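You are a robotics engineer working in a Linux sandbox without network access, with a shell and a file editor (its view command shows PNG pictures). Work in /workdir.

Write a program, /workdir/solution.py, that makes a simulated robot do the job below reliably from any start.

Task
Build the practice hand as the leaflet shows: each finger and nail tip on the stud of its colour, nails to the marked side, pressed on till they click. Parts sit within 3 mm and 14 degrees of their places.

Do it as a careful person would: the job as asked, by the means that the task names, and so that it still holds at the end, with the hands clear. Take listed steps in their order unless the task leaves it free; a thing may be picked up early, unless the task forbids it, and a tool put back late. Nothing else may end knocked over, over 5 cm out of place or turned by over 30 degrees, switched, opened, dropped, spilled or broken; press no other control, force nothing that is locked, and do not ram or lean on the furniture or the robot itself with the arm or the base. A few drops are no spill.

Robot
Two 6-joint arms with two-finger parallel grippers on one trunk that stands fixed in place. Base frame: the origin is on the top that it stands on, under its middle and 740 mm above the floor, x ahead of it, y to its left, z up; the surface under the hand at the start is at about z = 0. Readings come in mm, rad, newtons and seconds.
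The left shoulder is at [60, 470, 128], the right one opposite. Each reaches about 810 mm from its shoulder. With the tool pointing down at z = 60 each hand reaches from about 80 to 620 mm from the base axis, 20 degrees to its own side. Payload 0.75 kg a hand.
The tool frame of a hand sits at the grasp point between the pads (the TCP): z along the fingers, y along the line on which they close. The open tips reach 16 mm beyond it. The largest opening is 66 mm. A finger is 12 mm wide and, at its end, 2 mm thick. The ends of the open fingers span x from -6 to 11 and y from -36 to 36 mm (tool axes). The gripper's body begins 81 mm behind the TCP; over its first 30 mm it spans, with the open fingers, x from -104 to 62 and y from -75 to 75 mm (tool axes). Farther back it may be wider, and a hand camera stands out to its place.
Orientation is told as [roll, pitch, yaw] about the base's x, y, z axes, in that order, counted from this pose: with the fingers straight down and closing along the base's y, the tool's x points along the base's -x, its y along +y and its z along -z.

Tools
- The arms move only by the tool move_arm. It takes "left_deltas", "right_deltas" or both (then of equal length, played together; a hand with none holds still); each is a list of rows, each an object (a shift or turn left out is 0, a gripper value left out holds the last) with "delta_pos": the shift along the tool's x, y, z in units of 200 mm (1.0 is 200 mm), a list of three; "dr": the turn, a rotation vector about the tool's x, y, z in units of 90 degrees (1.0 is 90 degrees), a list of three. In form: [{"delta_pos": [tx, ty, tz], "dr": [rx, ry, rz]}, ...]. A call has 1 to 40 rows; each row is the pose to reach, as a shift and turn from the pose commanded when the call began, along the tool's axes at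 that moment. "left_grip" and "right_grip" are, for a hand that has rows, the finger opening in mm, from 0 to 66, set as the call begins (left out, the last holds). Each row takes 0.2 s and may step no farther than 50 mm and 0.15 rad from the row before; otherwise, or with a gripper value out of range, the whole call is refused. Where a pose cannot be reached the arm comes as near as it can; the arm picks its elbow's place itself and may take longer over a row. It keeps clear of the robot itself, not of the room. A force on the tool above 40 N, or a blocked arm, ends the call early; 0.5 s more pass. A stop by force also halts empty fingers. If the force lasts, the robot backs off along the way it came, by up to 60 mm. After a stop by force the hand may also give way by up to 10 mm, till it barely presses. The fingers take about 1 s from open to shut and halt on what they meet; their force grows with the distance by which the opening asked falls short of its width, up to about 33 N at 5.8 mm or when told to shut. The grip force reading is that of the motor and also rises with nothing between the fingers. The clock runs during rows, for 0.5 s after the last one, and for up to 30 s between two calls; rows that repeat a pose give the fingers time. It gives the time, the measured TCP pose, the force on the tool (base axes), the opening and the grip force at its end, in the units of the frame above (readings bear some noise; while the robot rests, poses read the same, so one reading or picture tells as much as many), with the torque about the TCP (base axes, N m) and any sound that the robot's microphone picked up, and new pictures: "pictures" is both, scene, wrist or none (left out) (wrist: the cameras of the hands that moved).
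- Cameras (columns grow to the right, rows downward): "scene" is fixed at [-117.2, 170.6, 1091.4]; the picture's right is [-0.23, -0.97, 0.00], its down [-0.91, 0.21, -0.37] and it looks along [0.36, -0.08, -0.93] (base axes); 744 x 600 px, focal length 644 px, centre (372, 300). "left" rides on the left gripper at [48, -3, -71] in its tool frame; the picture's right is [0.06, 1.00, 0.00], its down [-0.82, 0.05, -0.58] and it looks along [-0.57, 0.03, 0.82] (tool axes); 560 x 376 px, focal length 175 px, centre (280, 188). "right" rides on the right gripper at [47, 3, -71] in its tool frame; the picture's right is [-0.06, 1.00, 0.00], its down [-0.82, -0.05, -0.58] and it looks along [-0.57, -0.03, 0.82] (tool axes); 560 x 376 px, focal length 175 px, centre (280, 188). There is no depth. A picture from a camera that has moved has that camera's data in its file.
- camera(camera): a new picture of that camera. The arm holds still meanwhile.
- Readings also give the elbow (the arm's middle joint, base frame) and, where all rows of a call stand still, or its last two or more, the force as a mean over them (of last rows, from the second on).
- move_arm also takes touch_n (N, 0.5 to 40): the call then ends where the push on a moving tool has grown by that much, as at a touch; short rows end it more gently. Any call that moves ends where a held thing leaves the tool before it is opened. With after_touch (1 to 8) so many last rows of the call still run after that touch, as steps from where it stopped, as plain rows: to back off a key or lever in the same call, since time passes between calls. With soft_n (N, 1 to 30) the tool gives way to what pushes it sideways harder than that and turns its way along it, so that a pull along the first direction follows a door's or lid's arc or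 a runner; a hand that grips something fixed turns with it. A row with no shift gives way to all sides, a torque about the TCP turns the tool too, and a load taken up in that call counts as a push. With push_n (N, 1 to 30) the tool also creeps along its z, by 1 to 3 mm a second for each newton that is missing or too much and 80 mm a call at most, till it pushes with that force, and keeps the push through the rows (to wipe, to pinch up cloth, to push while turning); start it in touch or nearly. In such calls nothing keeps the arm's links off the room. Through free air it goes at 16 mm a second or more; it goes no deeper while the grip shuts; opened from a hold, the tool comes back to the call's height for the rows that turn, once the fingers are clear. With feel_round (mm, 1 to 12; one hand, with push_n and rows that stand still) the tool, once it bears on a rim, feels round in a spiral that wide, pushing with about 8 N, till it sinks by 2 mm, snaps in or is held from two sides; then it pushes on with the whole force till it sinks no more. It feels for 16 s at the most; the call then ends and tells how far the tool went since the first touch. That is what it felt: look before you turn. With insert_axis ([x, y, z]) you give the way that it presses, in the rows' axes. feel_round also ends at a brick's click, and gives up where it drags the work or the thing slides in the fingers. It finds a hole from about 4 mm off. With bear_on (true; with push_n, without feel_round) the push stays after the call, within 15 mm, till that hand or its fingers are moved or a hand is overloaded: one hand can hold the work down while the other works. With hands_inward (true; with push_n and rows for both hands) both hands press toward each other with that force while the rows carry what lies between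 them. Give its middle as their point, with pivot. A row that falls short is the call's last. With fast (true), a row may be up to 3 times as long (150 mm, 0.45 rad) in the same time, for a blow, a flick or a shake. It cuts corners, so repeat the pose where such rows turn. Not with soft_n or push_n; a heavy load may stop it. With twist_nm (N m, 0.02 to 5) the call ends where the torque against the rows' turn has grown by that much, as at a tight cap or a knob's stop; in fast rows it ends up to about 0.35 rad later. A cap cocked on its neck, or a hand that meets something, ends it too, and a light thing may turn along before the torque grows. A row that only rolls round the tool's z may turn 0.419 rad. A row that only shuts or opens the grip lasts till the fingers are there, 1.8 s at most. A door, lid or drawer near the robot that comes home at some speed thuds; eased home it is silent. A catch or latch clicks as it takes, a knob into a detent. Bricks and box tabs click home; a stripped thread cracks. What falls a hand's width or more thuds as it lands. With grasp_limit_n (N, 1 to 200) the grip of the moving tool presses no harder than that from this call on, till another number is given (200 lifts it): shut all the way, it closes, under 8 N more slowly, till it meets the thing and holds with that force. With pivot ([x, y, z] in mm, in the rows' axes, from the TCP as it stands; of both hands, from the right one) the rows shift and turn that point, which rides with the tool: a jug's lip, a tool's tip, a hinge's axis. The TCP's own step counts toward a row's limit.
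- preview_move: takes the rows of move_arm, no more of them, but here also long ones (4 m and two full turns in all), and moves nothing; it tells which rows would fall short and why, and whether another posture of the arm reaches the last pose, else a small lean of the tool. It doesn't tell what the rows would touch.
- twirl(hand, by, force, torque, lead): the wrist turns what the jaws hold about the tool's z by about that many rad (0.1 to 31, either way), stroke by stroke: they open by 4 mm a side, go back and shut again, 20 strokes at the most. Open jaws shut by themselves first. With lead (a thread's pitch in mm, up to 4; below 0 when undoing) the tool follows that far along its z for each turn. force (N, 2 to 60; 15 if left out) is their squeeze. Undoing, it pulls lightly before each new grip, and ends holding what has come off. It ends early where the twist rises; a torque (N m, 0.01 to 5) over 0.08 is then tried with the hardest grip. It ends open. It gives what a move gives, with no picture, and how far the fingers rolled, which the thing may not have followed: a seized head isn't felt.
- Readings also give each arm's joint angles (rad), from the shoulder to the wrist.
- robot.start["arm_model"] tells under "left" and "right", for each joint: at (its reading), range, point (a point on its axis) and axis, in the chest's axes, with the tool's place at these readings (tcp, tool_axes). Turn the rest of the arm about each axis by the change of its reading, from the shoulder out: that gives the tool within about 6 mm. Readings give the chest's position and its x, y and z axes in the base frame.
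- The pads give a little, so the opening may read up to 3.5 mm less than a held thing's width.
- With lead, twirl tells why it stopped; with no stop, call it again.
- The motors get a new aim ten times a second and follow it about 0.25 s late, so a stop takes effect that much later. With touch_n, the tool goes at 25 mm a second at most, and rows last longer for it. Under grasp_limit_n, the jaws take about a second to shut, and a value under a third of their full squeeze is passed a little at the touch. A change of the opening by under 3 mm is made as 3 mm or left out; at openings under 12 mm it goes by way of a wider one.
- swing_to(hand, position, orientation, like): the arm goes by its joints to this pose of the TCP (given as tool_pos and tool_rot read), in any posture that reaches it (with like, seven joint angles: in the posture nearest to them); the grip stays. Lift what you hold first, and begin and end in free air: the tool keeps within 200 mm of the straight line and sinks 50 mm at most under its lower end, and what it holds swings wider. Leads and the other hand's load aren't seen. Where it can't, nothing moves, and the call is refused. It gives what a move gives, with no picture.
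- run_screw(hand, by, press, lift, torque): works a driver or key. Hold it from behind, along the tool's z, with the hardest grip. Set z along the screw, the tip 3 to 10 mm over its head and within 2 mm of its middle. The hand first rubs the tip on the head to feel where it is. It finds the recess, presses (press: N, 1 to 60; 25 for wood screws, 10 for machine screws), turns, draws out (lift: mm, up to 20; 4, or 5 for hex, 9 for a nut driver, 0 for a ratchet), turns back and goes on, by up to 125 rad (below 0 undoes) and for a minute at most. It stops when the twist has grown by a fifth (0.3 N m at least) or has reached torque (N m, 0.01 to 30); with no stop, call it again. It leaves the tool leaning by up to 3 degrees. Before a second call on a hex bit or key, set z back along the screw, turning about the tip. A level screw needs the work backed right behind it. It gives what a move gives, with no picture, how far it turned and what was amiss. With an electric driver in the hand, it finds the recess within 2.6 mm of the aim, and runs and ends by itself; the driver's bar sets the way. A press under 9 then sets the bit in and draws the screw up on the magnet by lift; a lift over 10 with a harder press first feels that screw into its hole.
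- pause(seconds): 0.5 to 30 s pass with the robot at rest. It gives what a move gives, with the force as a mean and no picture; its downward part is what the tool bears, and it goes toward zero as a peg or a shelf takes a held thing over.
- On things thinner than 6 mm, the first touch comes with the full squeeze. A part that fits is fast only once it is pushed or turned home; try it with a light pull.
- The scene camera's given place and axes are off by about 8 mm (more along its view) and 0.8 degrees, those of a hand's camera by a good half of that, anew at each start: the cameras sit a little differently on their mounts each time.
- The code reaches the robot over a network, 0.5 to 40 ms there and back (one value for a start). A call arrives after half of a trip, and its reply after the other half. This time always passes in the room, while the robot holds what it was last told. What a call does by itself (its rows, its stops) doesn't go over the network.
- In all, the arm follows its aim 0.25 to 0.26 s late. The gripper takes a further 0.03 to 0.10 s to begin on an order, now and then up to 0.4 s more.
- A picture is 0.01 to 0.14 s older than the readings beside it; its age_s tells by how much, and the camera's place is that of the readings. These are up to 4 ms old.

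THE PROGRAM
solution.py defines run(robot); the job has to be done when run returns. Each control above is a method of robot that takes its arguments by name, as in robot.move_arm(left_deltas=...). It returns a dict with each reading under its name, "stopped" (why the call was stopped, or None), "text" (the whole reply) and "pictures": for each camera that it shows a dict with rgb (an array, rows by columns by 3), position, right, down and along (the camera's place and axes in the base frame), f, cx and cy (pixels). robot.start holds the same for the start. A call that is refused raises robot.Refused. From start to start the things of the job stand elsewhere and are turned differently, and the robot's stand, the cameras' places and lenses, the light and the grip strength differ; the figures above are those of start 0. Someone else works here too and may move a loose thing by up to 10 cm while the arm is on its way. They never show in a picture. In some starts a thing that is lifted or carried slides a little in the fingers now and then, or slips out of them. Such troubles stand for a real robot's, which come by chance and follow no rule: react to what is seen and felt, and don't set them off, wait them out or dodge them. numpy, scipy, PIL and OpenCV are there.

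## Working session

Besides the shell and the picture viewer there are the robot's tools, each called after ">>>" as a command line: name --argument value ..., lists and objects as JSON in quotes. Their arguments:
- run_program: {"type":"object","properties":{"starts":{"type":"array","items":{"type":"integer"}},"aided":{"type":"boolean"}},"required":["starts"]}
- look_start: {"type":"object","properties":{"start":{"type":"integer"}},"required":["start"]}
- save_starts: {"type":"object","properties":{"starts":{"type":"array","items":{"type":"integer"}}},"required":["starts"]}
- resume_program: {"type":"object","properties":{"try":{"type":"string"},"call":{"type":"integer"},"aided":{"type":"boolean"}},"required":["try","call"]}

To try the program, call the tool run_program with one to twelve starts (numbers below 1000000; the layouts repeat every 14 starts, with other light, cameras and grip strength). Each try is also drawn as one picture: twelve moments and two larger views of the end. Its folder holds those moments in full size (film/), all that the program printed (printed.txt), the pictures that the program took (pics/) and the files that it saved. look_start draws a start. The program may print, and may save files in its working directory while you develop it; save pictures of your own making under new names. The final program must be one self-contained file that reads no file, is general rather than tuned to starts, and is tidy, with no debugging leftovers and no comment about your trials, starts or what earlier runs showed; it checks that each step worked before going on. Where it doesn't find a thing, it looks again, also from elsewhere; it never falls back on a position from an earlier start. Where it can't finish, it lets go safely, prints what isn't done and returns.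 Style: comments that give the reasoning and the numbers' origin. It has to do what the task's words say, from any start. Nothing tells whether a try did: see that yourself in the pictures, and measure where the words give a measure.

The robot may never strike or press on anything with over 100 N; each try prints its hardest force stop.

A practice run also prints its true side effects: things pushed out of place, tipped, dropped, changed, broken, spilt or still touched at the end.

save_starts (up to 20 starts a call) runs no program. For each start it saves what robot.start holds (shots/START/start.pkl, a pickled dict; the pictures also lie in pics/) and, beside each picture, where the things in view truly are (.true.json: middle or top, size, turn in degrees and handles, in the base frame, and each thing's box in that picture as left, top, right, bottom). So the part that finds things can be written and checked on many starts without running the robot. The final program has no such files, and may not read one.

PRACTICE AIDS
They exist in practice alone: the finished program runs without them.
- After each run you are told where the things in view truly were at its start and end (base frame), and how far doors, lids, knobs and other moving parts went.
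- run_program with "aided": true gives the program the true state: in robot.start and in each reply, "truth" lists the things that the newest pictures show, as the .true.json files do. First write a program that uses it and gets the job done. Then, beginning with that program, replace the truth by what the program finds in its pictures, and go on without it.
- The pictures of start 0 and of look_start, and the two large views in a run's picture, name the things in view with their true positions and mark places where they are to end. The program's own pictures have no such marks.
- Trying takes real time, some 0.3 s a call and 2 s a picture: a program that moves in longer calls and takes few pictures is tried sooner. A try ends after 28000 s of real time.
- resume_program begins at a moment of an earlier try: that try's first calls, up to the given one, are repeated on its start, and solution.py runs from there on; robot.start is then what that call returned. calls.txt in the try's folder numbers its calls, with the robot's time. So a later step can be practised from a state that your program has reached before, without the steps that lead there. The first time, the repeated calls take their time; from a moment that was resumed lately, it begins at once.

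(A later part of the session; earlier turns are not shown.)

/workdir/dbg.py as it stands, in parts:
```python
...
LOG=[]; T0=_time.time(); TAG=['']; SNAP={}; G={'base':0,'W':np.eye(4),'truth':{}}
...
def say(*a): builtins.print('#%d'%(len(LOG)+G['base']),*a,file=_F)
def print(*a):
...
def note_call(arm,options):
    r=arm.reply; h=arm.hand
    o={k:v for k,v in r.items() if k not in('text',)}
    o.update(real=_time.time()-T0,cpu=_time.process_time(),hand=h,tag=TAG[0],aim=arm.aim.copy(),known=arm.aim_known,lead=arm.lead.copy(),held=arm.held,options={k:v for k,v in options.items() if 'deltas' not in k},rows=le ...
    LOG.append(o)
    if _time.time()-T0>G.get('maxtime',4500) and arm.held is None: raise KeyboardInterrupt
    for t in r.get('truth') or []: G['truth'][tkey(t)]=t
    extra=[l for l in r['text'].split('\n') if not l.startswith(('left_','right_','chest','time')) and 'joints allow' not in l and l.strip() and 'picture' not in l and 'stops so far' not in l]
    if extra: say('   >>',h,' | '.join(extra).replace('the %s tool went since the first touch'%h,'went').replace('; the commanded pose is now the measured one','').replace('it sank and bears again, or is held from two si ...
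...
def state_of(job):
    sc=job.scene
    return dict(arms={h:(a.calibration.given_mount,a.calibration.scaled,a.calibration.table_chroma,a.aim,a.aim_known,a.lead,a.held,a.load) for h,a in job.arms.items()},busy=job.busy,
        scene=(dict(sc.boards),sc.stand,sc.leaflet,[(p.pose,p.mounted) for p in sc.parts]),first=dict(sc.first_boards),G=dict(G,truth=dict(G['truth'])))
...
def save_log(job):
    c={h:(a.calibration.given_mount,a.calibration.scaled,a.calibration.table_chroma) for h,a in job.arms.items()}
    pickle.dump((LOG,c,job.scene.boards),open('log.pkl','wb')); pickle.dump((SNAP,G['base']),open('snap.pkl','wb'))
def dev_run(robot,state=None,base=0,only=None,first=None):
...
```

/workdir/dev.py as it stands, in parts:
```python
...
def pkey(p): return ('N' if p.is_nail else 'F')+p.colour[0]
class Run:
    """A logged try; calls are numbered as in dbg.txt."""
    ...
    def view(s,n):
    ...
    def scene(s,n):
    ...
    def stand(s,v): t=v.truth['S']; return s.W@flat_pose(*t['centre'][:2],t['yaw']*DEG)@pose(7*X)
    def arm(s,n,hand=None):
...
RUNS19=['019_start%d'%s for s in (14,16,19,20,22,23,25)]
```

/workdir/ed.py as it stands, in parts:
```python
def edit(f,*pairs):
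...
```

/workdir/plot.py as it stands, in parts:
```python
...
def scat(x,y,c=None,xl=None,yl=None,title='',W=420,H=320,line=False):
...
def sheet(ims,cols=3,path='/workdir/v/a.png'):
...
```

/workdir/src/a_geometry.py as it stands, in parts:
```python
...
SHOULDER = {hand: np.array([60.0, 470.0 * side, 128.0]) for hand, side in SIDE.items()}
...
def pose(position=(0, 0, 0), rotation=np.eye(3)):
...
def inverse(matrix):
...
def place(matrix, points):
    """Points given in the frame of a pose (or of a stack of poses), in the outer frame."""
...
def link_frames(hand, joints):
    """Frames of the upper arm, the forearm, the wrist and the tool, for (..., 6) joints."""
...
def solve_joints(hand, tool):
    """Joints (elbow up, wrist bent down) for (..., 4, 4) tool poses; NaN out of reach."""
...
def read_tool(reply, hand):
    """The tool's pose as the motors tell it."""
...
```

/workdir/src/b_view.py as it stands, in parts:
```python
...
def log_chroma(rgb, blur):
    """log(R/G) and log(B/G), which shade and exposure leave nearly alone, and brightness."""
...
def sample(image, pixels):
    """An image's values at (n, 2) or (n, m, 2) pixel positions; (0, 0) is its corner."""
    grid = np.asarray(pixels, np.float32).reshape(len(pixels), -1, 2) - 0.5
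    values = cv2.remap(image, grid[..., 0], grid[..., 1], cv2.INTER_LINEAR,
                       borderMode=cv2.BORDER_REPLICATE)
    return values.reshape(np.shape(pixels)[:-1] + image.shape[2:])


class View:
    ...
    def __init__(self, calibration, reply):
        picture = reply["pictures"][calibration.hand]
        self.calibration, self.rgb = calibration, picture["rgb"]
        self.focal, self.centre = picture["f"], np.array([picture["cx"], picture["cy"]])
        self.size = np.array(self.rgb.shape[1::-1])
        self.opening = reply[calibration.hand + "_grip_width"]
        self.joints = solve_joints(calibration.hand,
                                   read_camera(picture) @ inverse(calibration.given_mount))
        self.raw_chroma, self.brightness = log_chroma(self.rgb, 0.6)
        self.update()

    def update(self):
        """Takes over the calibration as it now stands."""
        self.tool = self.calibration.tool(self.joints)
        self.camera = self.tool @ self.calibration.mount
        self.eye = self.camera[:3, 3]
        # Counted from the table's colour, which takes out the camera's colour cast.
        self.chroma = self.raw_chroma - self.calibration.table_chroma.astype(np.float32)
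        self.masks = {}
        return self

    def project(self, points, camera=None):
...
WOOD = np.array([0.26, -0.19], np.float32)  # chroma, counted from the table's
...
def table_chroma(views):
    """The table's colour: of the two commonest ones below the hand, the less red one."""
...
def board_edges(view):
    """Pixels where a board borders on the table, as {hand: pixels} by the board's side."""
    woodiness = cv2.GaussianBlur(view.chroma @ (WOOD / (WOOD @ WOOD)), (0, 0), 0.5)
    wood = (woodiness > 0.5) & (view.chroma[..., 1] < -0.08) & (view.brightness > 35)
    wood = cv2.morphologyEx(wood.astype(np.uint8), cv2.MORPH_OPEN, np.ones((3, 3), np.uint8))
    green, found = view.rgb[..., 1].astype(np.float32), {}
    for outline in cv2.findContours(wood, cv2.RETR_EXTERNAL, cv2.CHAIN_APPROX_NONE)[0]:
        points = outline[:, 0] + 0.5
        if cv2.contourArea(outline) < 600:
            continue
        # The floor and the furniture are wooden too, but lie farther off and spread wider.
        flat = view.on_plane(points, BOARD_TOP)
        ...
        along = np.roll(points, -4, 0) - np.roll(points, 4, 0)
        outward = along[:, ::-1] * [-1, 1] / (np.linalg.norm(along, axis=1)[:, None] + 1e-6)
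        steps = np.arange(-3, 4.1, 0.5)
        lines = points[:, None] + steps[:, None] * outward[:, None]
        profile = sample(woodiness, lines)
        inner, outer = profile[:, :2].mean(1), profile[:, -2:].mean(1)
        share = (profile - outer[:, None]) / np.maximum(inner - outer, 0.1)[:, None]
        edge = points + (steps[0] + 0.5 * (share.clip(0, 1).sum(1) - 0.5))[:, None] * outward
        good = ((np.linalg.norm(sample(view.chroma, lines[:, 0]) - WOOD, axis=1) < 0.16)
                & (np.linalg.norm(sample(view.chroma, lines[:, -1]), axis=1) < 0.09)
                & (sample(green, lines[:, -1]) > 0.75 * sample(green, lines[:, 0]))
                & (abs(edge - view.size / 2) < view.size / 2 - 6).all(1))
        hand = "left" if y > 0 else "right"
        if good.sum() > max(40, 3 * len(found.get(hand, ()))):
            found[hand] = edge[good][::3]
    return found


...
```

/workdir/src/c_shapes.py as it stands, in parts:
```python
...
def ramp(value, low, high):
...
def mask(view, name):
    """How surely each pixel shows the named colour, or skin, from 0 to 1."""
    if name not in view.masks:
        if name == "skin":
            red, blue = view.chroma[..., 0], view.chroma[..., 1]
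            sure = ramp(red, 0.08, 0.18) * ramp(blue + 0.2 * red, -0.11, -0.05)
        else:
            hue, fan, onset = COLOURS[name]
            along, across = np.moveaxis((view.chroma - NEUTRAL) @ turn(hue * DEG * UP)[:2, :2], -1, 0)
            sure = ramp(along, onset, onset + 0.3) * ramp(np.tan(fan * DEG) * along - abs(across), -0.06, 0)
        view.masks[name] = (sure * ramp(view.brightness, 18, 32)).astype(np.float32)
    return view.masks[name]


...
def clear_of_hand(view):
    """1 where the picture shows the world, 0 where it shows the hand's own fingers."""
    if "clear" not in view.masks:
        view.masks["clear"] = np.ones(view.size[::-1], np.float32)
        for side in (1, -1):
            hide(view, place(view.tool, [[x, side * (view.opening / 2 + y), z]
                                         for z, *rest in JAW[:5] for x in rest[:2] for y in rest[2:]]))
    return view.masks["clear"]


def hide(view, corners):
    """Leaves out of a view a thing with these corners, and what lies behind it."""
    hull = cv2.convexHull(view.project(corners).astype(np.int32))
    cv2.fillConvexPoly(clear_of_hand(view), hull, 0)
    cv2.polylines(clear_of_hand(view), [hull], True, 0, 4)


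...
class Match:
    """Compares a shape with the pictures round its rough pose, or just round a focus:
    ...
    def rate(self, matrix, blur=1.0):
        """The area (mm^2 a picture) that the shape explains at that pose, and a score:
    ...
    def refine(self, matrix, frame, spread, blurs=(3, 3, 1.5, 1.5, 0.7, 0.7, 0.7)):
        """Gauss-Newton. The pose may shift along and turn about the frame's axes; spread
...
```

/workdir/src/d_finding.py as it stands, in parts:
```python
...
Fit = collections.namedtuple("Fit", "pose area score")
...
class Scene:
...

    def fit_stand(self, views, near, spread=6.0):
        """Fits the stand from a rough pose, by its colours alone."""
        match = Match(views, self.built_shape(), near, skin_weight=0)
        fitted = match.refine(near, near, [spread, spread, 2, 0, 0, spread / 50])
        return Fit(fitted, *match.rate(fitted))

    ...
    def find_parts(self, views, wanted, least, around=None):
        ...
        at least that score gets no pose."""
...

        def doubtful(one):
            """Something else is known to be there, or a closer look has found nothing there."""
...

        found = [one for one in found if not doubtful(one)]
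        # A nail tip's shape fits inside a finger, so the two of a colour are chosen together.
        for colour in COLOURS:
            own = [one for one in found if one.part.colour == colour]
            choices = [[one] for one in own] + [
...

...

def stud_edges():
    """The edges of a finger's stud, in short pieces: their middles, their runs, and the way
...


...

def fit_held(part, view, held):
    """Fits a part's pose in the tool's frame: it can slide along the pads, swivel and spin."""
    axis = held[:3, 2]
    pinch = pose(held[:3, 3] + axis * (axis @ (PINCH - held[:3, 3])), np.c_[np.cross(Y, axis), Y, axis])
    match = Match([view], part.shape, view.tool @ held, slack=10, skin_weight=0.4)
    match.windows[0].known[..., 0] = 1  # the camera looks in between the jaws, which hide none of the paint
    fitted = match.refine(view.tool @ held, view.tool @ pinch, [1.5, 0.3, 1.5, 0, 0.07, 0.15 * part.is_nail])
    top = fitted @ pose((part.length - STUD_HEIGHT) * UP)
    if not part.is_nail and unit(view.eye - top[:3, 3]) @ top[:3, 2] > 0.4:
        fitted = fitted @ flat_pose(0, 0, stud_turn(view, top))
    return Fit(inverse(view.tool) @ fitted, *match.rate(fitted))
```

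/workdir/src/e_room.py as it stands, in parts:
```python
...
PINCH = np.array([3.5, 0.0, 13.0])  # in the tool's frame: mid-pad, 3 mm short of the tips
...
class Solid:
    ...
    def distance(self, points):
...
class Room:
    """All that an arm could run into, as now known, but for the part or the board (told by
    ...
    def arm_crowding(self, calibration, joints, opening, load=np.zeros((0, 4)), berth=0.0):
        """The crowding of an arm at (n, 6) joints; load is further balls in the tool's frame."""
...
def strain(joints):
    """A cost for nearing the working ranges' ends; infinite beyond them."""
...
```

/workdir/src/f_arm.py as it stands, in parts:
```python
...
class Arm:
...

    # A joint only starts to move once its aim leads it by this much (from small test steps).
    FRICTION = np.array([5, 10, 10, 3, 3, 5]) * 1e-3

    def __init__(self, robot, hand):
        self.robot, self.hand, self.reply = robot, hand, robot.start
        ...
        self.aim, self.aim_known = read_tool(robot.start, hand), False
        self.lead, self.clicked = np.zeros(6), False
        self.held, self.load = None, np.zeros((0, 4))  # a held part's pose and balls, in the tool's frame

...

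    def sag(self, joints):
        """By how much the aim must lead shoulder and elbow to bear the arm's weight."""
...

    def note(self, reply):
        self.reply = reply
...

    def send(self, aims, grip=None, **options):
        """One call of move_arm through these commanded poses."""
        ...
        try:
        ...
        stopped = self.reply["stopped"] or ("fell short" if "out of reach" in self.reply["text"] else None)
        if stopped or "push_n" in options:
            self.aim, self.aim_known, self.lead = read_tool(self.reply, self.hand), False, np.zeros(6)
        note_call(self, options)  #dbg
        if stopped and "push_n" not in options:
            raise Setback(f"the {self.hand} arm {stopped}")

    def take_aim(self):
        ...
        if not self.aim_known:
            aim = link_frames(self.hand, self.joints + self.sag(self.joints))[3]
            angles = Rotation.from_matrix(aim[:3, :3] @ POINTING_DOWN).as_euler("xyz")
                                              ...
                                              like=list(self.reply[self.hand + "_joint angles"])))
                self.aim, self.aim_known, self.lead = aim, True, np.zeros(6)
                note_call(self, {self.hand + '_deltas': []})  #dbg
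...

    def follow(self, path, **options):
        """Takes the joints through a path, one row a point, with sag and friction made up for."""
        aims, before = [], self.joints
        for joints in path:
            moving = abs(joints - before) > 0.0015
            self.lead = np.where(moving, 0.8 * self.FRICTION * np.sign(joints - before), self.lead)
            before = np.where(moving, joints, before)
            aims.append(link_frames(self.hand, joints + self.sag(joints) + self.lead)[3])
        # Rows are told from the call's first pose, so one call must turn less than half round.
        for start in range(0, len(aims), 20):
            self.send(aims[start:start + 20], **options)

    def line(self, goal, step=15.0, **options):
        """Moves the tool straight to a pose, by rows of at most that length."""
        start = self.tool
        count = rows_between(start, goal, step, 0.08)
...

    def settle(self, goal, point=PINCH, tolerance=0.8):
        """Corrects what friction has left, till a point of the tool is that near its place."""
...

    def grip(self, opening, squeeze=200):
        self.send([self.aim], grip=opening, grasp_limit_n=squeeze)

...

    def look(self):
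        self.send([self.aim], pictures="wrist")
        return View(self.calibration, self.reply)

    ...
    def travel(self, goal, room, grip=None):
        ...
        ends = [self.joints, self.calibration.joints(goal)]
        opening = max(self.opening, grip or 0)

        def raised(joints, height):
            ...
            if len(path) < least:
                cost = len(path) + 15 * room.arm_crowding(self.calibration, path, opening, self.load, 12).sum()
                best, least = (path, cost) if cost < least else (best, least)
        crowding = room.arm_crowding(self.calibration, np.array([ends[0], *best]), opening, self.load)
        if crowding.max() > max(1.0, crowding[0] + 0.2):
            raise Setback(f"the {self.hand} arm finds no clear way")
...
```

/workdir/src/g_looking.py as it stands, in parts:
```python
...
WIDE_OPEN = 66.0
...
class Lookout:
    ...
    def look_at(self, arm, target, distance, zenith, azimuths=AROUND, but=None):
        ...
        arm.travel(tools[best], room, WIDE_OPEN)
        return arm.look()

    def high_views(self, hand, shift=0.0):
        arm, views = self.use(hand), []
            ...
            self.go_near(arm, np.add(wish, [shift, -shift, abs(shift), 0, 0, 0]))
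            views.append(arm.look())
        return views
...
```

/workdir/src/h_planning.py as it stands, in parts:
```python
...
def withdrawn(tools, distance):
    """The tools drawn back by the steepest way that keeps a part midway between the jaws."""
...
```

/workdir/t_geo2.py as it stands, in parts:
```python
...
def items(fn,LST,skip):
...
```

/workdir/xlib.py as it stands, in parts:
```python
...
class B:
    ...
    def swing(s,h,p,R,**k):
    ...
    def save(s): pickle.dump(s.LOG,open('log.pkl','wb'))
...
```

```bash
cd /workdir && export OMP_NUM_THREADS=1 OPENBLAS_NUM_THREADS=1 && cat > t_fr4.py <<'E'
from dev import *
R=Run('019_start23'); np.set_printoptions(precision=0,linewidth=200,formatter={'float':lambda x:'%5.0f'%x})
def qq(o,h): a=np.array(o[h+'_joint angles']); s=-1 if h=='left' else 1; return np.array([s*a[0],a[1],a[3]-np.pi/2,s*a[4],a[5],s*a[6]])
pa=pq=None
for n in range(int(sys.argv[1]),int(sys.argv[2])):
    o=R.o(n); h=o['hand']; q=qq(o,h); a=solve_joints(h,o['aim'])
    if pa is not None: print(n,h[0],'%2d'%o['rows'],'da',(1e3*(a-pa)).clip(-99,99),'dq',(1e3*(q-pq)).clip(-99,99),'e',1e3*(a-q),'K' if o['known'] else '',list(o['options']) or '')
    pa,pq=a,q
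E
python3 t_fr4.py 50 92
```

```text
51 l 13 da [  -99    99   -99    99     9   -99] dq [  -99    99   -99    99    12   -99] e [    0    -2   -16    -1    -3    -1] K ['left_grip']
52 l  1 da [    0     0     0     0     0     0] dq [    0     0    -1     0     0     0] e [    0    -2   -15    -1    -3    -1] K ['pictures']
53 l 16 da [   99    99   -99   -83    99   -99] dq [   99    99   -99   -81    99   -99] e [    4    -6   -16    -3     3    -7] K ['left_grip']
54 l  1 da [    0     0     0     0     0     0] dq [    0     0    -2     0     0     0] e [    4    -6   -14    -3     3    -7] K ['pictures']
55 l  9 da [  -99    99    88    99    91    99] dq [  -99    99    75    99    86    99] e [   -5    -3    -1     5     7     3] K ['left_grip']
56 l  1 da [    0     0     0     0     0     0] dq [    0     0     0     0     0     2] e [   -5    -3    -1     5     7     1] K ['pictures']
57 l 17 da [  -21   -99    99    99   -99    99] dq [  -28   -99    99    99   -99    99] e [    2   -14    -0     0    -5     9] K ['left_grip']
58 l  1 da [    0     0     0     0     0     0] dq [    0     0     0     2     0     0] e [    2   -14    -0    -2    -5     9] K ['pictures']
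59 l 11 da [  -73    99   -99   -99    99   -99] dq [  -67    99   -99   -99    99   -99] e [   -5    -2   -14     1     5    -4] K ['left_grip']
60 l  1 da [    0     0     0     0     0     0] dq [    0     2    -2    -2     0     0] e [   -5    -4   -12     3     5    -4] K ['pictures']
61 l 20 da [   99   -99    66   -99   -99    99] dq [   99   -99    52   -99   -99    99] e [   10   -19     2    -3    -1    11] K ['left_grip']
62 l  1 da [    0     0     0     0     0     0] dq [    2    -1     2     0     0     2] e [    8   -18    -0    -3    -1     9] K ['left_grip']
63 l  1 da [    0     0     0     0     0     0] dq [    0     0     0     0     0     0] e [    8   -18    -0    -3    -1     9] K ['pictures']
64 l  1 da [    2    35    20     5   -39     2] dq [    5    22    19     0   -36    12] e [    4    -5     1     1    -4    -1] K 
65 l  4 da [   -9    71    51     0   -99    -9] dq [   -2    72    51     2   -99   -12] e [   -2    -6     1    -0     0     2] K 
66 l  1 da [    0     0     0     0     0     0] dq [   -1     0     2     1    -2     0] e [   -1    -6    -1    -1     2     2] K ['grasp_limit_n', 'left_grip']
67 l  3 da [   -2   -99   -83     2    99     3] dq [   -2   -91   -68     2    99     0] e [   -1   -21   -16    -1     4     5] K 
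68 l 14 da [  -95    99   -99    99    99   -99] dq [  -93    99   -99    94    99   -99] e [   -3    -8   -16     5     2    -7] K 
69 l  1 da [    0     0     0     0     0     0] dq [    0     0    -2     2    -1    -2] e [   -3    -8   -14     3     3    -5] K ['pictures']
70 l  4 da [  -17    99   -99    -9    99    34] dq [  -15    99   -99    -5    99    18] e [   -4   -14   -13    -1    -2    11] K 
71 l  1 da [    0     0     0     0     0     0] dq [    0     0    -2     0     2     0] e [   -4   -14   -11    -1    -4    11] K ['pictures']
72 l  3 da [   21   -99    99    -5   -62    60] dq [   14   -99    99   -11   -70    70] e [    3   -29    -3     5     4     1] K 
73 l  7 da [   -9    55    99     9   -99   -25] dq [    0    38    99    11   -99   -21] e [   -6   -12     8     3    -9    -3] K 
74 l  1 da [    0     2     7    -0    -5    -0] dq [   -2     0    12     0   -11     0] e [   -4   -11     3     3    -3    -3] K 
75 l  1 da [    0    -0   -22    -0    10     0] dq [   -2     0    -5     2     9    -2] e [   -2   -11   -14     1    -2    -1] K 
76 l  1 da [    8     0    -0     0    -4     8] dq [   -2     2     0     0    -2     0] e [    8   -13   -14     1    -5     7] K 
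77 l  1 da [    3    -0     0    -5    -2     4] dq [    6     0    -2    -4    -5     4] e [    5   -13   -12     0    -2     6] K 
78 l  3 da [  -12     4    38    17   -45   -46] dq [   -7    -6    23    16   -45   -39] e [   -0    -3     3     1    -2    -1]  ['push_n', 'feel_round', 'insert_axis']
79 l  3 da [   -8    -3     6     2   -17    -6] dq [   -7    -5     9     2   -20    -5] e [   -1    -1     0     1     2    -2]  ['push_n', 'insert_axis']
80 l  3 da [   -3     2    -2     2     1   -99] dq [   -4     4    -6     1     4   -99] e [    0    -3     4     2    -2    -2]  ['push_n', 'insert_axis']
81 l  0 da [    0   -19    -9     0     0     0] dq [    0     0     2     2    -2    -5] e [    0   -22    -7    -0     0     3] K 
82 l  2 da [    0   -31   -60    -4    78     9] dq [    0   -21   -52    -2    79     5] e [    0   -31   -16    -2    -1     8] K 
83 l  7 da [   34   -67    99   -13     7    99] dq [   32   -96    99   -19     8    99] e [    2    -3    -5     4    -2    -5] K 
84 l  1 da [    0     0     0     0     0     0] dq [    0     1     0     0    -1     0] e [    2    -4    -5     4    -1    -5] K ['pictures']
85 l  4 da [  -46    99   -99    37    99   -99] dq [  -42    99   -99    40    99   -99] e [   -2   -13    -8     0    -5    -3] K 
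86 l  1 da [    0     0     0     0     0     0] dq [    0     0     0     0     0     0] e [   -2   -13    -8     0    -5    -3] K ['pictures']
87 l  3 da [   13   -99    99    -9   -46   -13] dq [    3   -99    99    -3   -47   -10] e [    8   -32     1    -5    -4    -6] K 
88 l  7 da [   -1    55    99    10   -99   -23] dq [    0    31    99     3   -99   -30] e [    7    -8    -2     1    -2     1] K 
89 l  1 da [    3     6   -15    -5    -0     7] dq [    2     5     1     0    -3     0] e [    8    -8   -18    -3     1     8] K 
90 l  3 da [   -8    -3    84     3   -85   -20] dq [    0    -9    65    -1   -84   -11] e [   -0    -2     1     1     0    -1]  ['push_n', 'feel_round', 'insert_axis']
91 l  1 da [    0     0     0     0     0     0] dq [    0     0     0     3    -2     0] e [   -0    -2     1    -2     2    -1]  ['grasp_limit_n', 'left_grip']
```

```bash
cd /workdir && export OMP_NUM_THREADS=1 OPENBLAS_NUM_THREADS=1 && cat > t_fr5.py <<'E'
from dev import *
from plot import *
def qq(o,h): a=np.array(o[h+'_joint angles']); s=-1 if h=='left' else 1; return np.array([s*a[0],a[1],a[3]-np.pi/2,s*a[4],a[5],s*a[6]])
rows=[]
for r,name in enumerate(RUNS19):
    R=Run(name); last={}
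    for o in R.L:
        h=o['hand']; q=qq(o,h); a=solve_joints(h,o['aim'])
        if o['known'] and h in last and last[h][2]: rows.append(np.r_[r,h=='left',o['rows'],q,1e3*(a-last[h][1]),1e3*(q-last[h][0]),1e3*(a-q),1e3*o['lead']])
        last[h]=(q,a,o['known'])
D=np.array(rows); np.save('fr5.npy',D); q,da,dq,e,lead=(D[:,3+6*i:9+6*i] for i in range(5))
same=abs(da).max(1)<0.01; small=(abs(da).max(1)<30)&~same
print('same',same.sum(),dq[same].std(0))
for j in range(6):
    s=small&(abs(da[:,j])<0.5); b=abs(dq[:,j])>40
    print(j+1,s.sum(),'sd dq %.1f'%dq[s,j].std(),'big moves e+ %.1f %.1f e- %.1f %.1f'%(np.median(e[b&(dq[:,j]>0),j]),e[b&(dq[:,j]>0),j].std(),np.median(e[b&(dq[:,j]<0),j]),e[b&(dq[:,j]<0),j].std()))
ims=[]
for j in (0,3,4,5):
    b=(abs(dq[:,j])>40)&(D[:,0]==5)&(D[:,1]==1); y=e[b,j]-np.where(dq[b,j]>0,np.median(e[b&(dq[:,j]>0),j]),np.median(e[b&(dq[:,j]<0),j]))
    k=np.arange(1,3000,0.3); P=abs(np.exp(1j*np.outer(k,q[b,j]))@y)/len(y)*2
    print(j+1,b.sum(),'best period',k[P.argmax()],P.max(),y.std()); ims.append(scat(np.flatnonzero(b),y,title='j%d resid vs time'%(j+1),line=True))
for j in (1,2):
    b=abs(dq[:,j])>15; ow=np.hypot(*(link_frames('left',q)[2][:,:2,3]-SHOULDER['left'][:2]).T)
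    ims.append(scat(ow[b],e[b,j],dq[b,j]>0,title='j%d e vs out'%(j+1)))
sheet(ims)
E
python3 t_fr5.py
```

```text
same 1791 [1.11 1.56 1.74 1.66 1.88 1.56]
1 500 sd dq 1.3 big moves e+ 5.0 4.2 e- -4.9 4.1
2 277 sd dq 2.4 big moves e+ -5.6 5.6 e- -17.6 8.6
3 251 sd dq 3.0 big moves e+ -0.4 6.1 e- -15.8 9.2
4 352 sd dq 3.1 big moves e+ 2.7 4.4 e- -2.7 5.0
5 252 sd dq 3.6 big moves e+ 2.7 4.9 e- -0.8 5.2
6 270 sd dq 3.5 big moves e+ 6.6 6.0 e- -6.0 5.6
1 70 best period 482.20000000000005 2.5630660864719745 3.9990469216975786
4 67 best period 2.2 3.158009978106907 4.1120597705833974
5 112 best period 613.0000000000001 2.2395981187545284 4.178072822046064
6 87 best period 815.8000000000001 3.8397835723754077 5.8252337033633
```

View /workdir/v/a.png

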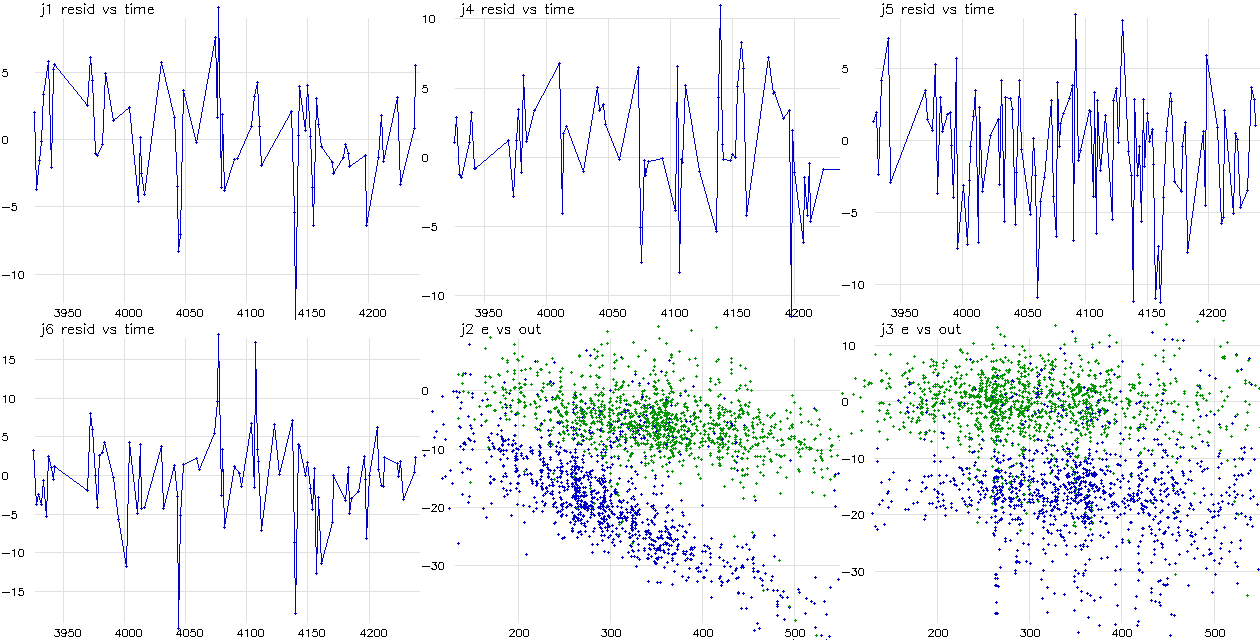

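```bash
cd /workdir && export OMP_NUM_THREADS=1 OPENBLAS_NUM_THREADS=1 && cat > t_fr6.py <<'E'
from dev import *
D=np.load('fr5.npy'); q,da,dq,e,lead=(D[:,3+6*i:9+6*i] for i in range(5))
m=abs(da).max(1); A=link_frames('left',q+e/1e3)[3]; B=link_frames('left',q+(e-da)/1e3)[3]; sh=np.linalg.norm((A-B)[:,:3,3],axis=1)
for lo,hi in ((-1,.01),(.01,2),(2,4),(4,6),(6,9),(9,14),(14,20),(20,30),(30,60),(60,150),(150,9999)):
    s=(m>lo)&(m<=hi); print(lo,hi,s.sum(),'shift %.1f'%sh[s].mean(),'sd de',(dq-da)[s].std(0)[3:], 'sd dq|da=0',[round(dq[s&(abs(da[:,j])<1),j].std(),1) for j in range(6) if (s&(abs(da[:,j])<1)).sum()>5],'sd e',e[s].std(0)[3:])
# correlation of e between successive small moves
for j in (3,4):
    s=(m>0.01)&(m<30); print(j+1,np.corrcoef(e[s,j],(e-da+dq)[s,j])[0,1]); s=m<0.01; print(j+1,np.corrcoef(e[s,j],(e-da+dq)[s,j])[0,1], np.polyfit((e+dq)[s,j],dq[s,j],1))
E
python3 t_fr6.py
```

```text
-1 0.01 1791 shift 0.0 sd de [1.66 1.88 1.56] sd dq|da=0 [np.float64(1.1), np.float64(1.6), np.float64(1.7), np.float64(1.7), np.float64(1.9), np.float64(1.6)] sd e [4.65 5.05 7.65]
0.01 2 1 shift 0.3 sd de [0. 0. 0.] sd dq|da=0 [] sd e [0. 0. 0.]
2 4 21 shift 1.2 sd de [2.65 2.1  3.01] sd dq|da=0 [np.float64(0.7), np.float64(0.7), np.float64(2.1), np.float64(1.1), np.float64(1.8), np.float64(3.3)] sd e [4.96 4.91 5.78]
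4 6 91 shift 1.6 sd de [3.43 3.65 3.41] sd dq|da=0 [np.float64(1.4), np.float64(1.9), np.float64(2.6), np.float64(3.6), np.float64(3.2), np.float64(3.3)] sd e [4.56 5.12 5.94]
6 9 171 shift 2.3 sd de [3.42 3.87 5.38] sd dq|da=0 [np.float64(1.2), np.float64(2.1), np.float64(2.5), np.float64(1.8), np.float64(3.1), np.float64(2.5)] sd e [4.85 4.99 6.46]
9 14 145 shift 3.9 sd de [3.53 3.76 6.55] sd dq|da=0 [np.float64(1.1), np.float64(2.0), np.float64(2.7), np.float64(2.6), np.float64(3.4), np.float64(4.2)] sd e [ 8.67  5.97 10.4 ]
14 20 489 shift 6.0 sd de [4.55 3.97 6.58] sd dq|da=0 [np.float64(1.5), np.float64(2.5), np.float64(3.2), np.float64(3.5), np.float64(3.4), np.float64(3.9)] sd e [6.31 4.57 8.62]
20 30 195 shift 9.1 sd de [4.5  4.47 7.29] sd dq|da=0 [np.float64(1.2), np.float64(3.2), np.float64(3.0), np.float64(3.0), np.float64(4.6), np.float64(2.8)] sd e [5.72 5.45 7.42]
30 60 177 shift 14.7 sd de [4.87 5.05 8.21] sd dq|da=0 [np.float64(2.6), np.float64(2.9), np.float64(3.1), np.float64(4.2)] sd e [ 8.79  5.66 11.69]
60 150 470 shift 33.7 sd de [4.31 6.4  7.89] sd dq|da=0 [np.float64(2.1), np.float64(4.4), np.float64(4.9)] sd e [4.94 5.62 7.21]
150 9999 2081 shift 117.7 sd de [ 6.21  6.44 10.62] sd dq|da=0 [np.float64(2.2), np.float64(2.5), np.float64(6.1)] sd e [4.9  5.28 8.24]
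4 0.7853978453082916
4 0.9380271258345382 [0.08 0.07]
5 0.6904945195502405
5 0.9341004114978673 [ 0.1  -0.27]
```

```bash
cd /workdir && cp -r src src_ctx6
python3 - <<'E'
from ed import edit
# ---- memory
edit('b_view.py',
('''    """An image's values at (n, 2) or (n, m, 2) pixel positions; (0, 0) is its corner."""''',
 '''    """An image's values at (n, 2) or (n, m, 2) pixel positions; (0, 0) is its corner.
    Masks are kept as bytes to save memory, and come out from 0 to 1."""'''),
('''    return values.reshape(np.shape(pixels)[:-1] + image.shape[2:])''',
 '''    values = values / np.float32(255) if image.dtype == np.uint8 else values
    return values.reshape(np.shape(pixels)[:-1] + image.shape[2:])'''),
('''        self.raw_chroma, self.brightness = log_chroma(self.rgb, 0.6)
        self.update()''','''        self.raw_chroma, self.brightness = log_chroma(self.rgb, 0.6)
        self.update()

    @property
    def chroma(self):
        """Counted from the table's colour, which takes out the camera's colour cast."""
        return self.raw_chroma - self.calibration.table_chroma.astype(np.float32)'''),
('''        # Counted from the table's colour, which takes out the camera's colour cast.
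        self.chroma = self.raw_chroma - self.calibration.table_chroma.astype(np.float32)
''',''),
('''    woodiness = cv2.GaussianBlur(view.chroma @ (WOOD / (WOOD @ WOOD)), (0, 0), 0.5)
    wood = (woodiness > 0.5) & (view.chroma[..., 1] < -0.08)''','''    chroma = view.chroma
    woodiness = cv2.GaussianBlur(chroma @ (WOOD / (WOOD @ WOOD)), (0, 0), 0.5)
    wood = (woodiness > 0.5) & (chroma[..., 1] < -0.08)'''),
('sample(view.chroma, lines[:, 0])','sample(chroma, lines[:, 0])'),('sample(view.chroma, lines[:, -1])','sample(chroma, lines[:, -1])'))
edit('c_shapes.py',
('shows the named colour, or skin, from 0 to 1."""','shows the named colour, or skin."""'),
('red, blue = view.chroma[..., 0], view.chroma[..., 1]','red, blue = np.moveaxis(view.chroma, -1, 0)'),
('(sure * ramp(view.brightness, 18, 32)).astype(np.float32)','(255 * sure * ramp(view.brightness, 18, 32)).astype(np.uint8)'),
('"""1 where the picture shows the world, 0 where it shows the hand\'s own fingers."""','"""A mask of where the picture shows the world, not the hand\'s own fingers."""'),
('np.ones(view.size[::-1], np.float32)','np.full(view.size[::-1], 255, np.uint8)'),
('''    hull = cv2.convexHull(view.project(corners).astype(np.int32))
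    cv2.fillConvexPoly(clear_of_hand(view), hull, 0)
    cv2.polylines(clear_of_hand(view), [hull], True, 0, 4)''',
'''    ahead = corners[(corners - view.eye) @ view.camera[:3, 2] > 5]
    if len(ahead):
        hull = cv2.convexHull(view.project(ahead).astype(np.int32))
        cv2.fillConvexPoly(clear_of_hand(view), hull, 0)
        cv2.polylines(clear_of_hand(view), [hull], True, 0, 4)'''))
edit('d_finding.py',
(('def stud_edges():','def fit_held'),''),
(('def fit_held',None),'''def fit_held(part, view, held):
    """Fits a part's pose in the tool's frame: it can slide along the pads and swivel. Its turn
    about its own axis is better known from before it was gripped, and is left as it is."""
    axis = held[:3, 2]
    pinch = pose(held[:3, 3] + axis * (axis @ (PINCH - held[:3, 3])), np.c_[np.cross(Y, axis), Y, axis])
    match = Match([view], part.shape, view.tool @ held, slack=10, skin_weight=0.4)
    match.windows[0].known[..., 0] = 1  # the camera looks in between the jaws, which hide none of the paint
    fitted = match.refine(view.tool @ held, view.tool @ pinch, [1.5, 0.3, 1.5, 0, 0.07, 0])
    return Fit(inverse(view.tool) @ fitted, *match.rate(fitted))
'''),
('''    def fit_stand(self, views, near, spread=6.0):
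        """Fits the stand from a rough pose, by its colours alone."""''','''    def fit_stand(self, views, near, swing=0.12):
        """Fits the stand by its colours alone, from a pose whose yaw is off by about swing."""'''),
('[spread, spread, 2, 0, 0, spread / 50]','[6, 6, 2, 0, 0, swing]'),
('''        found = [one for one in found if not doubtful(one)]
''','''        found = [one for one in found if not doubtful(one)]
        if around is not None:  # what shows right there is likelier than a look-alike farther off
            found = [one for one in found if np.linalg.norm(one.middle - around) < 25] or found
'''))
edit('f_arm.py',
(('    # A joint only starts to move once','    def __init__'),'''    STIFFNESS = np.array([43, 265, 227, 78, 37, 10.4])  # N m / rad, as the force readings bear out

'''),
('        self.lead, self.clicked = np.zeros(6), False\n','''        self.target, self.way, self.bias = self.joints, np.zeros(6), np.zeros(6)
        self.clicked = False
'''),
(('    def sag(self','    def note('),'''    def lead(self, joints, way=0):
        """By how much the aim must lead the joints to bear the arm's weight, and to overcome
        the friction of those that are to turn one way (1) or the other (-1). The numbers were
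        fitted to where the arm comes to rest; the shoulder's grow with the wrist's distance."""
        out = np.linalg.norm((link_frames(self.hand, joints)[2][:3, 3] - SHOULDER[self.hand])[:2])
        weight, friction = np.array([[0, 4 - 0.054 * out, -8, 0, 0, 0], [5, 0.031 * out - 2, 8, 2.7, 1.8, 6]])
        return (weight + friction * way) * 1e-3

    def slopes(self, joints, point):
        """How a point of the tool shifts (mm) and the tool turns, per rad of each joint."""
        tool, nudged = link_frames(self.hand, joints)[3], link_frames(self.hand, joints + 1e-4 * np.eye(6))[3]
        spins = Rotation.from_matrix(nudged[:, :3, :3] @ tool[:3, :3].T).as_rotvec()
        return np.c_[place(nudged, point) - place(tool, point), spins].T / 1e-4

'''),
('''        if stopped or "push_n" in options:
            self.aim, self.aim_known, self.lead = read_tool(self.reply, self.hand), False, np.zeros(6)
        note_call(self, options)  #dbg
        if stopped and "push_n" not in options:
            raise''','''        note_call(self, options)  #dbg
        if stopped:
            self.aim, self.aim_known = read_tool(self.reply, self.hand), False
            raise'''),
('self.joints + self.sag(self.joints)','self.joints + self.lead(self.joints)'),
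('self.aim, self.aim_known, self.lead = aim, True, np.zeros(6)','self.aim, self.aim_known = aim, True'),
(('    def follow(self','    def line('),'''    def follow(self, path, **options):
        """Takes the joints through a path, one row a point, with sag and friction made up for.
        A joint that is to stay gets no lead, so that its friction holds it against the jitter."""
        aims, before, self.way = [], self.joints, np.zeros(6)
        for self.target in path:
            moving = abs(self.target - before) > 0.0012
            self.way = np.where(moving, np.sign(self.target - before), self.way)
            before = np.where(moving, self.target, before)
            self.bias *= 0.8  # the motors jitter by 4 mrad, of which this share outlasts a row
            aims.append(link_frames(self.hand, self.target + self.lead(self.target, self.way) + self.bias)[3])
        # Rows are told from the call's first pose, so one call must turn less than half round.
        for start in range(0, len(aims), 20):
            self.send(aims[start:start + 20], **options)

'''),
(('    def settle(self','    def grip('),'''    def settle(self, goal, point=PINCH, tolerance=0.9):
        """Corrects what friction and jitter have left, till a point of the tool is that near its place."""
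        wanted = self.calibration.joints(goal)
        for _ in range(5):
            miss, error = place(goal, point) - place(self.tool, point), wanted - self.joints
            if np.linalg.norm(miss * [1, 1, 0.7]) < tolerance and abs(error).max() < 0.025:
                break
            # The bias is bounded, lest the hand lean ever harder on something in its way.
            self.bias = np.clip(self.bias + abs(self.way) * (self.target - self.joints), -0.012, 0.012)
            # The arm's three large joints move in jerks; what little they miss, the wrist makes up.
            slopes = self.slopes(self.joints, point) * [[1], [1], [1], [60], [60], [60]]
            free = abs(error) * np.linalg.norm(slopes[:3], axis=0) > 1.3 * tolerance
            free[3:], step = True, np.zeros(6)
            step[free] = np.linalg.lstsq(slopes[:, free], slopes @ error, rcond=0.02)[0]
            self.follow([self.joints + step])

    def bear_down(self, point, force):
        """Pushes straight down at a point of the tool, from where the hand is. Each joint is
        led by its share of the load; a plain step down would push sideways too, and tip the stand."""
        joints = self.joints
        load = -force * 1e-3 * self.slopes(joints, point)[2] / self.STIFFNESS
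        start = solve_joints(self.hand, self.aim)
        end = joints + self.lead(joints, np.sign(load) * (abs(load) > 0.01)) + load
        self.send(link_frames(self.hand, np.linspace(start, end, 5)[[1, 2, 3, 4, 4]])[3])

'''),
('''    def look(self):
        self.send([self.aim], pictures="wrist")''','''    def look(self, opening=None):
        self.send([self.aim], opening, pictures="wrist")'''),
('''        opening = max(self.opening, grip or 0)
''','''
        def crowding(path, berth):
            # The jaws change their opening within the first second, which is five rows.
            openings = np.interp(range(len(path)), (0, 5), (self.opening, self.opening if grip is None else grip))
            return room.arm_crowding(self.calibration, path, openings, self.load, berth)
'''),
('room.arm_crowding(self.calibration, path, opening, self.load, 12).sum()','crowding(path, 12).sum()'),
('''        crowding = room.arm_crowding(self.calibration, np.array([ends[0], *best]), opening, self.load)
        if crowding.max() > max(1.0, crowding[0] + 0.2):''','''        crowded = crowding(np.array([ends[0], *best]), 0)
        if crowded.max() > max(1.0, crowded[0] + 0.2):
            say('no way', crowded)  #dbg'''),
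)
edit('g_looking.py',('''        return arm.look()

    def high_views''','''        return arm.look(WIDE_OPEN)

    def high_views'''),('views.append(arm.look())','views.append(arm.look(WIDE_OPEN))'))
s=open('dbg.py').read()
s=s.replace("lead=arm.lead.copy()","lead=arm.bias.copy(),way=arm.way.copy(),target=np.array(arm.target)")
s=s.replace("    LOG.append(o)\n","""    o['pictures']={k:{a:b for a,b in p.items() if a!='rgb'} for k,p in (r.get('pictures') or {}).items()}
    LOG.append(o)
    for k,p in (r.get('pictures') or {}).items(): cv2.imwrite('v%d_%s.png'%(len(LOG),k),p['rgb'][...,::-1])
""")
s=s.replace("a.aim_known,a.lead,","a.aim_known,a.bias,").replace("open('log.pkl','wb')","open('slim.pkl','wb')")
open('dbg.py','w').write(s)
E
ls runs/019_start23 | head -20; ls runs/019_start23/pics | head -5;  ls runs/019_start23/pics | wc -l; df -h /workdir | tail -1; grep -n "shifted too far\|no clear way" runs/019_start*/dbg.txt | cut -c1-110
```

```text
calls.txt
dbg.txt
film
film.png
pics
printed.txt
slim.pkl
snap.pkl
solution.py
v
000_left.json
000_left.png
000_right.json
000_right.png
000_scene.json
406
/dev/vda        252G  3.4G   78G   5% /
runs/019_start14/dbg.txt:68:#139 !! The green finger: it has shifted too far in the jaws.
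runs/019_start14/dbg.txt:142:#283 !! The purple finger: the left arm finds no clear way.
runs/019_start16/dbg.txt:184:#435 !! The purple finger: it has shifted too far in the jaws.
runs/019_start16/dbg.txt:228:#526 !! The red nail tip: the right arm finds no clear way.
runs/019_start16/dbg.txt:231:#526 !! While setting the red nail tip down: the right arm finds no clear way.
runs/019_start16/dbg.txt:244:#552 !! The red nail tip: the right arm finds no clear way.
runs/019_start16/dbg.txt:247:#552 !! While setting the red nail tip down: the right arm finds no clear way.
runs/019_start19/dbg.txt:16:#60 !! The red finger: the left arm finds no clear way.
runs/019_start19/dbg.txt:53:#134 !! The red finger: it has shifted too far in the jaws.
runs/019_start19/dbg.txt:72:#163 !! The red finger: it has shifted too far in the jaws.
runs/019_start19/dbg.txt:131:#269 !! The red finger: it has shifted too far in the jaws.
runs/019_start19/dbg.txt:150:#305 !! The red finger: it has shifted too far in the jaws.
runs/019_start22/dbg.txt:77:#152 !! The green finger: the left arm finds no clear way.
runs/019_start22/dbg.txt:90:#175 !! The green finger: the left arm finds no clear way.
runs/019_start22/dbg.txt:95:#181 !! The green finger: the left arm finds no clear way.
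runs/019_start22/dbg.txt:100:#187 !! The green finger: the left arm finds no clear way.
runs/019_start22/dbg.txt:105:#193 !! The green finger: the left arm finds no clear way.
runs/019_start22/dbg.txt:110:#199 !! The green finger: the left arm finds no clear way.
runs/019_start22/dbg.txt:115:#205 !! The green finger: the left arm finds no clear way.
runs/019_start22/dbg.txt:120:#211 !! The green finger: the left arm finds no clear way.
runs/019_start22/dbg.txt:125:#217 !! The green finger: the left arm finds no clear way.
runs/019_start22/dbg.txt:130:#223 !! The green finger: the left arm finds no clear way.
runs/019_start22/dbg.txt:239:#434 !! The red nail tip: the right arm finds no clear way.
runs/019_start23/dbg.txt:95:#183 !! The blue finger: it has shifted too far in the jaws.
runs/019_start23/dbg.txt:176:#353 !! One view is left out: the right arm finds no clear way.
runs/019_start23/dbg.txt:339:#693 !! The blue nail tip: it has shifted too far in the jaws.
runs/019_start23/dbg.txt:374:#755 !! The blue nail tip: it has shifted too far in the jaws.
runs/019_start23/dbg.txt:458:#920 !! The purple nail tip: it has shifted too far in the jaws.
runs/019_start25/dbg.txt:190:#412 !! The purple finger: the left arm finds no clear way.
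runs/019_start25/dbg.txt:195:#418 !! The purple finger: the left arm finds no clear way.
runs/019_start25/dbg.txt:208:#441 !! The purple finger: the left arm finds no clear way.
runs/019_start25/dbg.txt:213:#447 !! The purple finger: the left arm finds no clear way.
runs/019_start25/dbg.txt:218:#453 !! The purple finger: the left arm finds no clear way.
runs/019_start25/dbg.txt:223:#459 !! The purple finger: the left arm finds no clear way.
runs/019_start25/dbg.txt:228:#465 !! The purple finger: the left arm finds no clear way.
runs/019_start25/dbg.txt:233:#471 !! The purple finger: the left arm finds no clear way.
runs/019_start25/dbg.txt:238:#477 !! The purple finger: the left arm finds no clear way.
runs/019_start25/dbg.txt:243:#483 !! The purple finger: the left arm finds no clear way.
```

```bash
cd /workdir && export OMP_NUM_THREADS=1 OPENBLAS_NUM_THREADS=1 && ls runs/019_start23/pics | grep png | sed -n '1,8p;100,103p'; ls runs/019_start23/v | sort -n | sed -n '1,5p;97,100p'; cat > t_far.py <<'E'
from dev import *
for s,n in ((14,139),(16,435),(19,134),(19,163),(19,269),(23,183),(23,693),(23,755),(23,920)):
    R=Run('019_start%d'%s); sc,part=R.scene(n); arm=R.arm(n); held=R.o(n)['held']
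    k=max(k for k in R.SN if k<=n); st=R.SN[k]; held0=st['arms'][arm.hand][6]
    nxt=[R.o(i)['held'] for i in range(n,n+3) if R.o(i)['held'] is not None][-1]
    sc2,_=R.scene(min(k for k in R.SN if k>n))
    for nm,H,S in (('plan',held0,sc.stand),('held',nxt,sc.stand),('both',nxt,sc2.stand)):
        sc.stand=S; room=Room(sc,part); T=np.array([withdrawn(sc.stand@part.seat@inverse(H),h) for h in (0,part.length/2,part.length)]); q=arm.calibration.joints(T)
        c=room.arm_crowding(arm.calibration,np.nan_to_num(q),arm.opening+2); 
        print(s,n,pkey(part),nm,'crowd',c,'strain',strain(q),'q',q[0] if nm=='both' else '',q[2] if nm=='both' else '')
E
python3 t_far.py
```

```text
000_left.png
000_right.png
000_scene.png
003_left.png
006_left.png
009_left.png
011_left.png
014_left.png
457_right.png
459_right.png
463_right.png
474_right.png
3_left.png
5_left.png
7_left.png
9_left.png
11_left.png
436_right.png
439_right.png
441_right.png
450_right.png
14 139 Fg plan crowd [0. 0. 0.] strain [0. 0. 0.] q  
14 139 Fg held crowd [7. 0. 0.] strain [0. 0. 0.] q  
14 139 Fg both crowd [7. 0. 0.] strain [0. 0. 0.] q [-1.15  0.48 -0.37 -0.13  1.34  0.81] [-1.15  0.47 -0.58 -0.13  1.55  0.8 ]
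16 435 Fp plan crowd [0. 0. 0.] strain [0.   0.   0.09] q  
16 435 Fp held crowd [1.2 0.  0. ] strain [0.   0.01 0.19] q  
16 435 Fp both crowd [1.2 0.  0. ] strain [0.   0.01 0.17] q [-1.42  0.65 -0.64  0.03  1.48  0.18] [-1.42  0.67 -0.82  0.03  1.64  0.18]
19 134 Fr plan crowd [0. 0. 0.] strain [0.08 0.28 0.72] q  
19 134 Fr held crowd [0. 0. 0.] strain [0.29 0.68  inf] q  
19 134 Fr both crowd [0. 0. 0.] strain [0.2  0.52  inf] q [-1.35  0.81 -0.84  0.02  1.45 -0.12] [-1.35  0.84 -1.03  0.02  1.61 -0.12]
19 163 Fr plan crowd [0. 0. 0.] strain [0.04 0.19 0.54] q  
19 163 Fr held crowd [0. 0. 0.] strain [0.19 0.49  inf] q  
19 163 Fr both crowd [0. 0. 0.] strain [0.19 0.49  inf] q [-1.35  0.81 -0.83  0.02  1.45 -0.08] [-1.35  0.84 -1.02  0.02  1.61 -0.08]
19 269 Fr plan crowd [0.39 0.   0.  ] strain [0. 0. 0.] q  
19 269 Fr held crowd [1.46 0.   0.  ] strain [0. 0. 0.] q  
19 269 Fr both crowd [1.46 0.   0.  ] strain [0. 0. 0.] q [-1.36  0.6  -0.42  0.06  1.04 -0.2 ] [-1.36  0.58 -0.53  0.06  1.16 -0.19]
23 183 Fb plan crowd [0.01 0.   0.  ] strain [0. 0. 0.] q  
23 183 Fb held crowd [1.47 0.   0.  ] strain [0. 0. 0.] q  
23 183 Fb both crowd [1.47 0.   0.  ] strain [0. 0. 0.] q [-1.34  0.38 -0.2  -0.07  1.4   1.84] [-1.34  0.36 -0.36 -0.07  1.58  1.82]
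23 693 Nb plan crowd [0. 0. 0.] strain [0.   0.   0.12] q  
23 693 Nb held crowd [2.19 0.27 0.  ] strain [0. 0. 0.] q  
23 693 Nb both crowd [2.19 0.27 0.  ] strain [0. 0. 0.] q [ 1.48  0.51 -0.54 -0.31  1.57  1.32] [ 1.48  0.53 -0.7  -0.32  1.71  1.28]
23 755 Nb plan crowd [0.06 0.   0.  ] strain [0.   0.   0.08] q  
23 755 Nb held crowd [5.72 0.02 0.  ] strain [0.01 0.16 0.77] q  
23 755 Nb both crowd [5.72 0.02 0.  ] strain [0.   0.15 0.72] q [ 1.43  0.61 -0.72 -0.18  1.75 -1.4 ] [ 1.43  0.66 -0.94 -0.19  1.91 -1.42]
23 920 Np plan crowd [0. 0. 0.] strain [0.  0.  0.1] q  
23 920 Np held crowd [1.27 0.05 0.  ] strain [0.   0.   0.03] q  
23 920 Np both crowd [1.27 0.05 0.  ] strain [0.   0.   0.05] q [ 1.37  0.57 -0.61 -0.18  1.6   1.23] [ 1.37  0.59 -0.76 -0.18  1.74  1.21]
```

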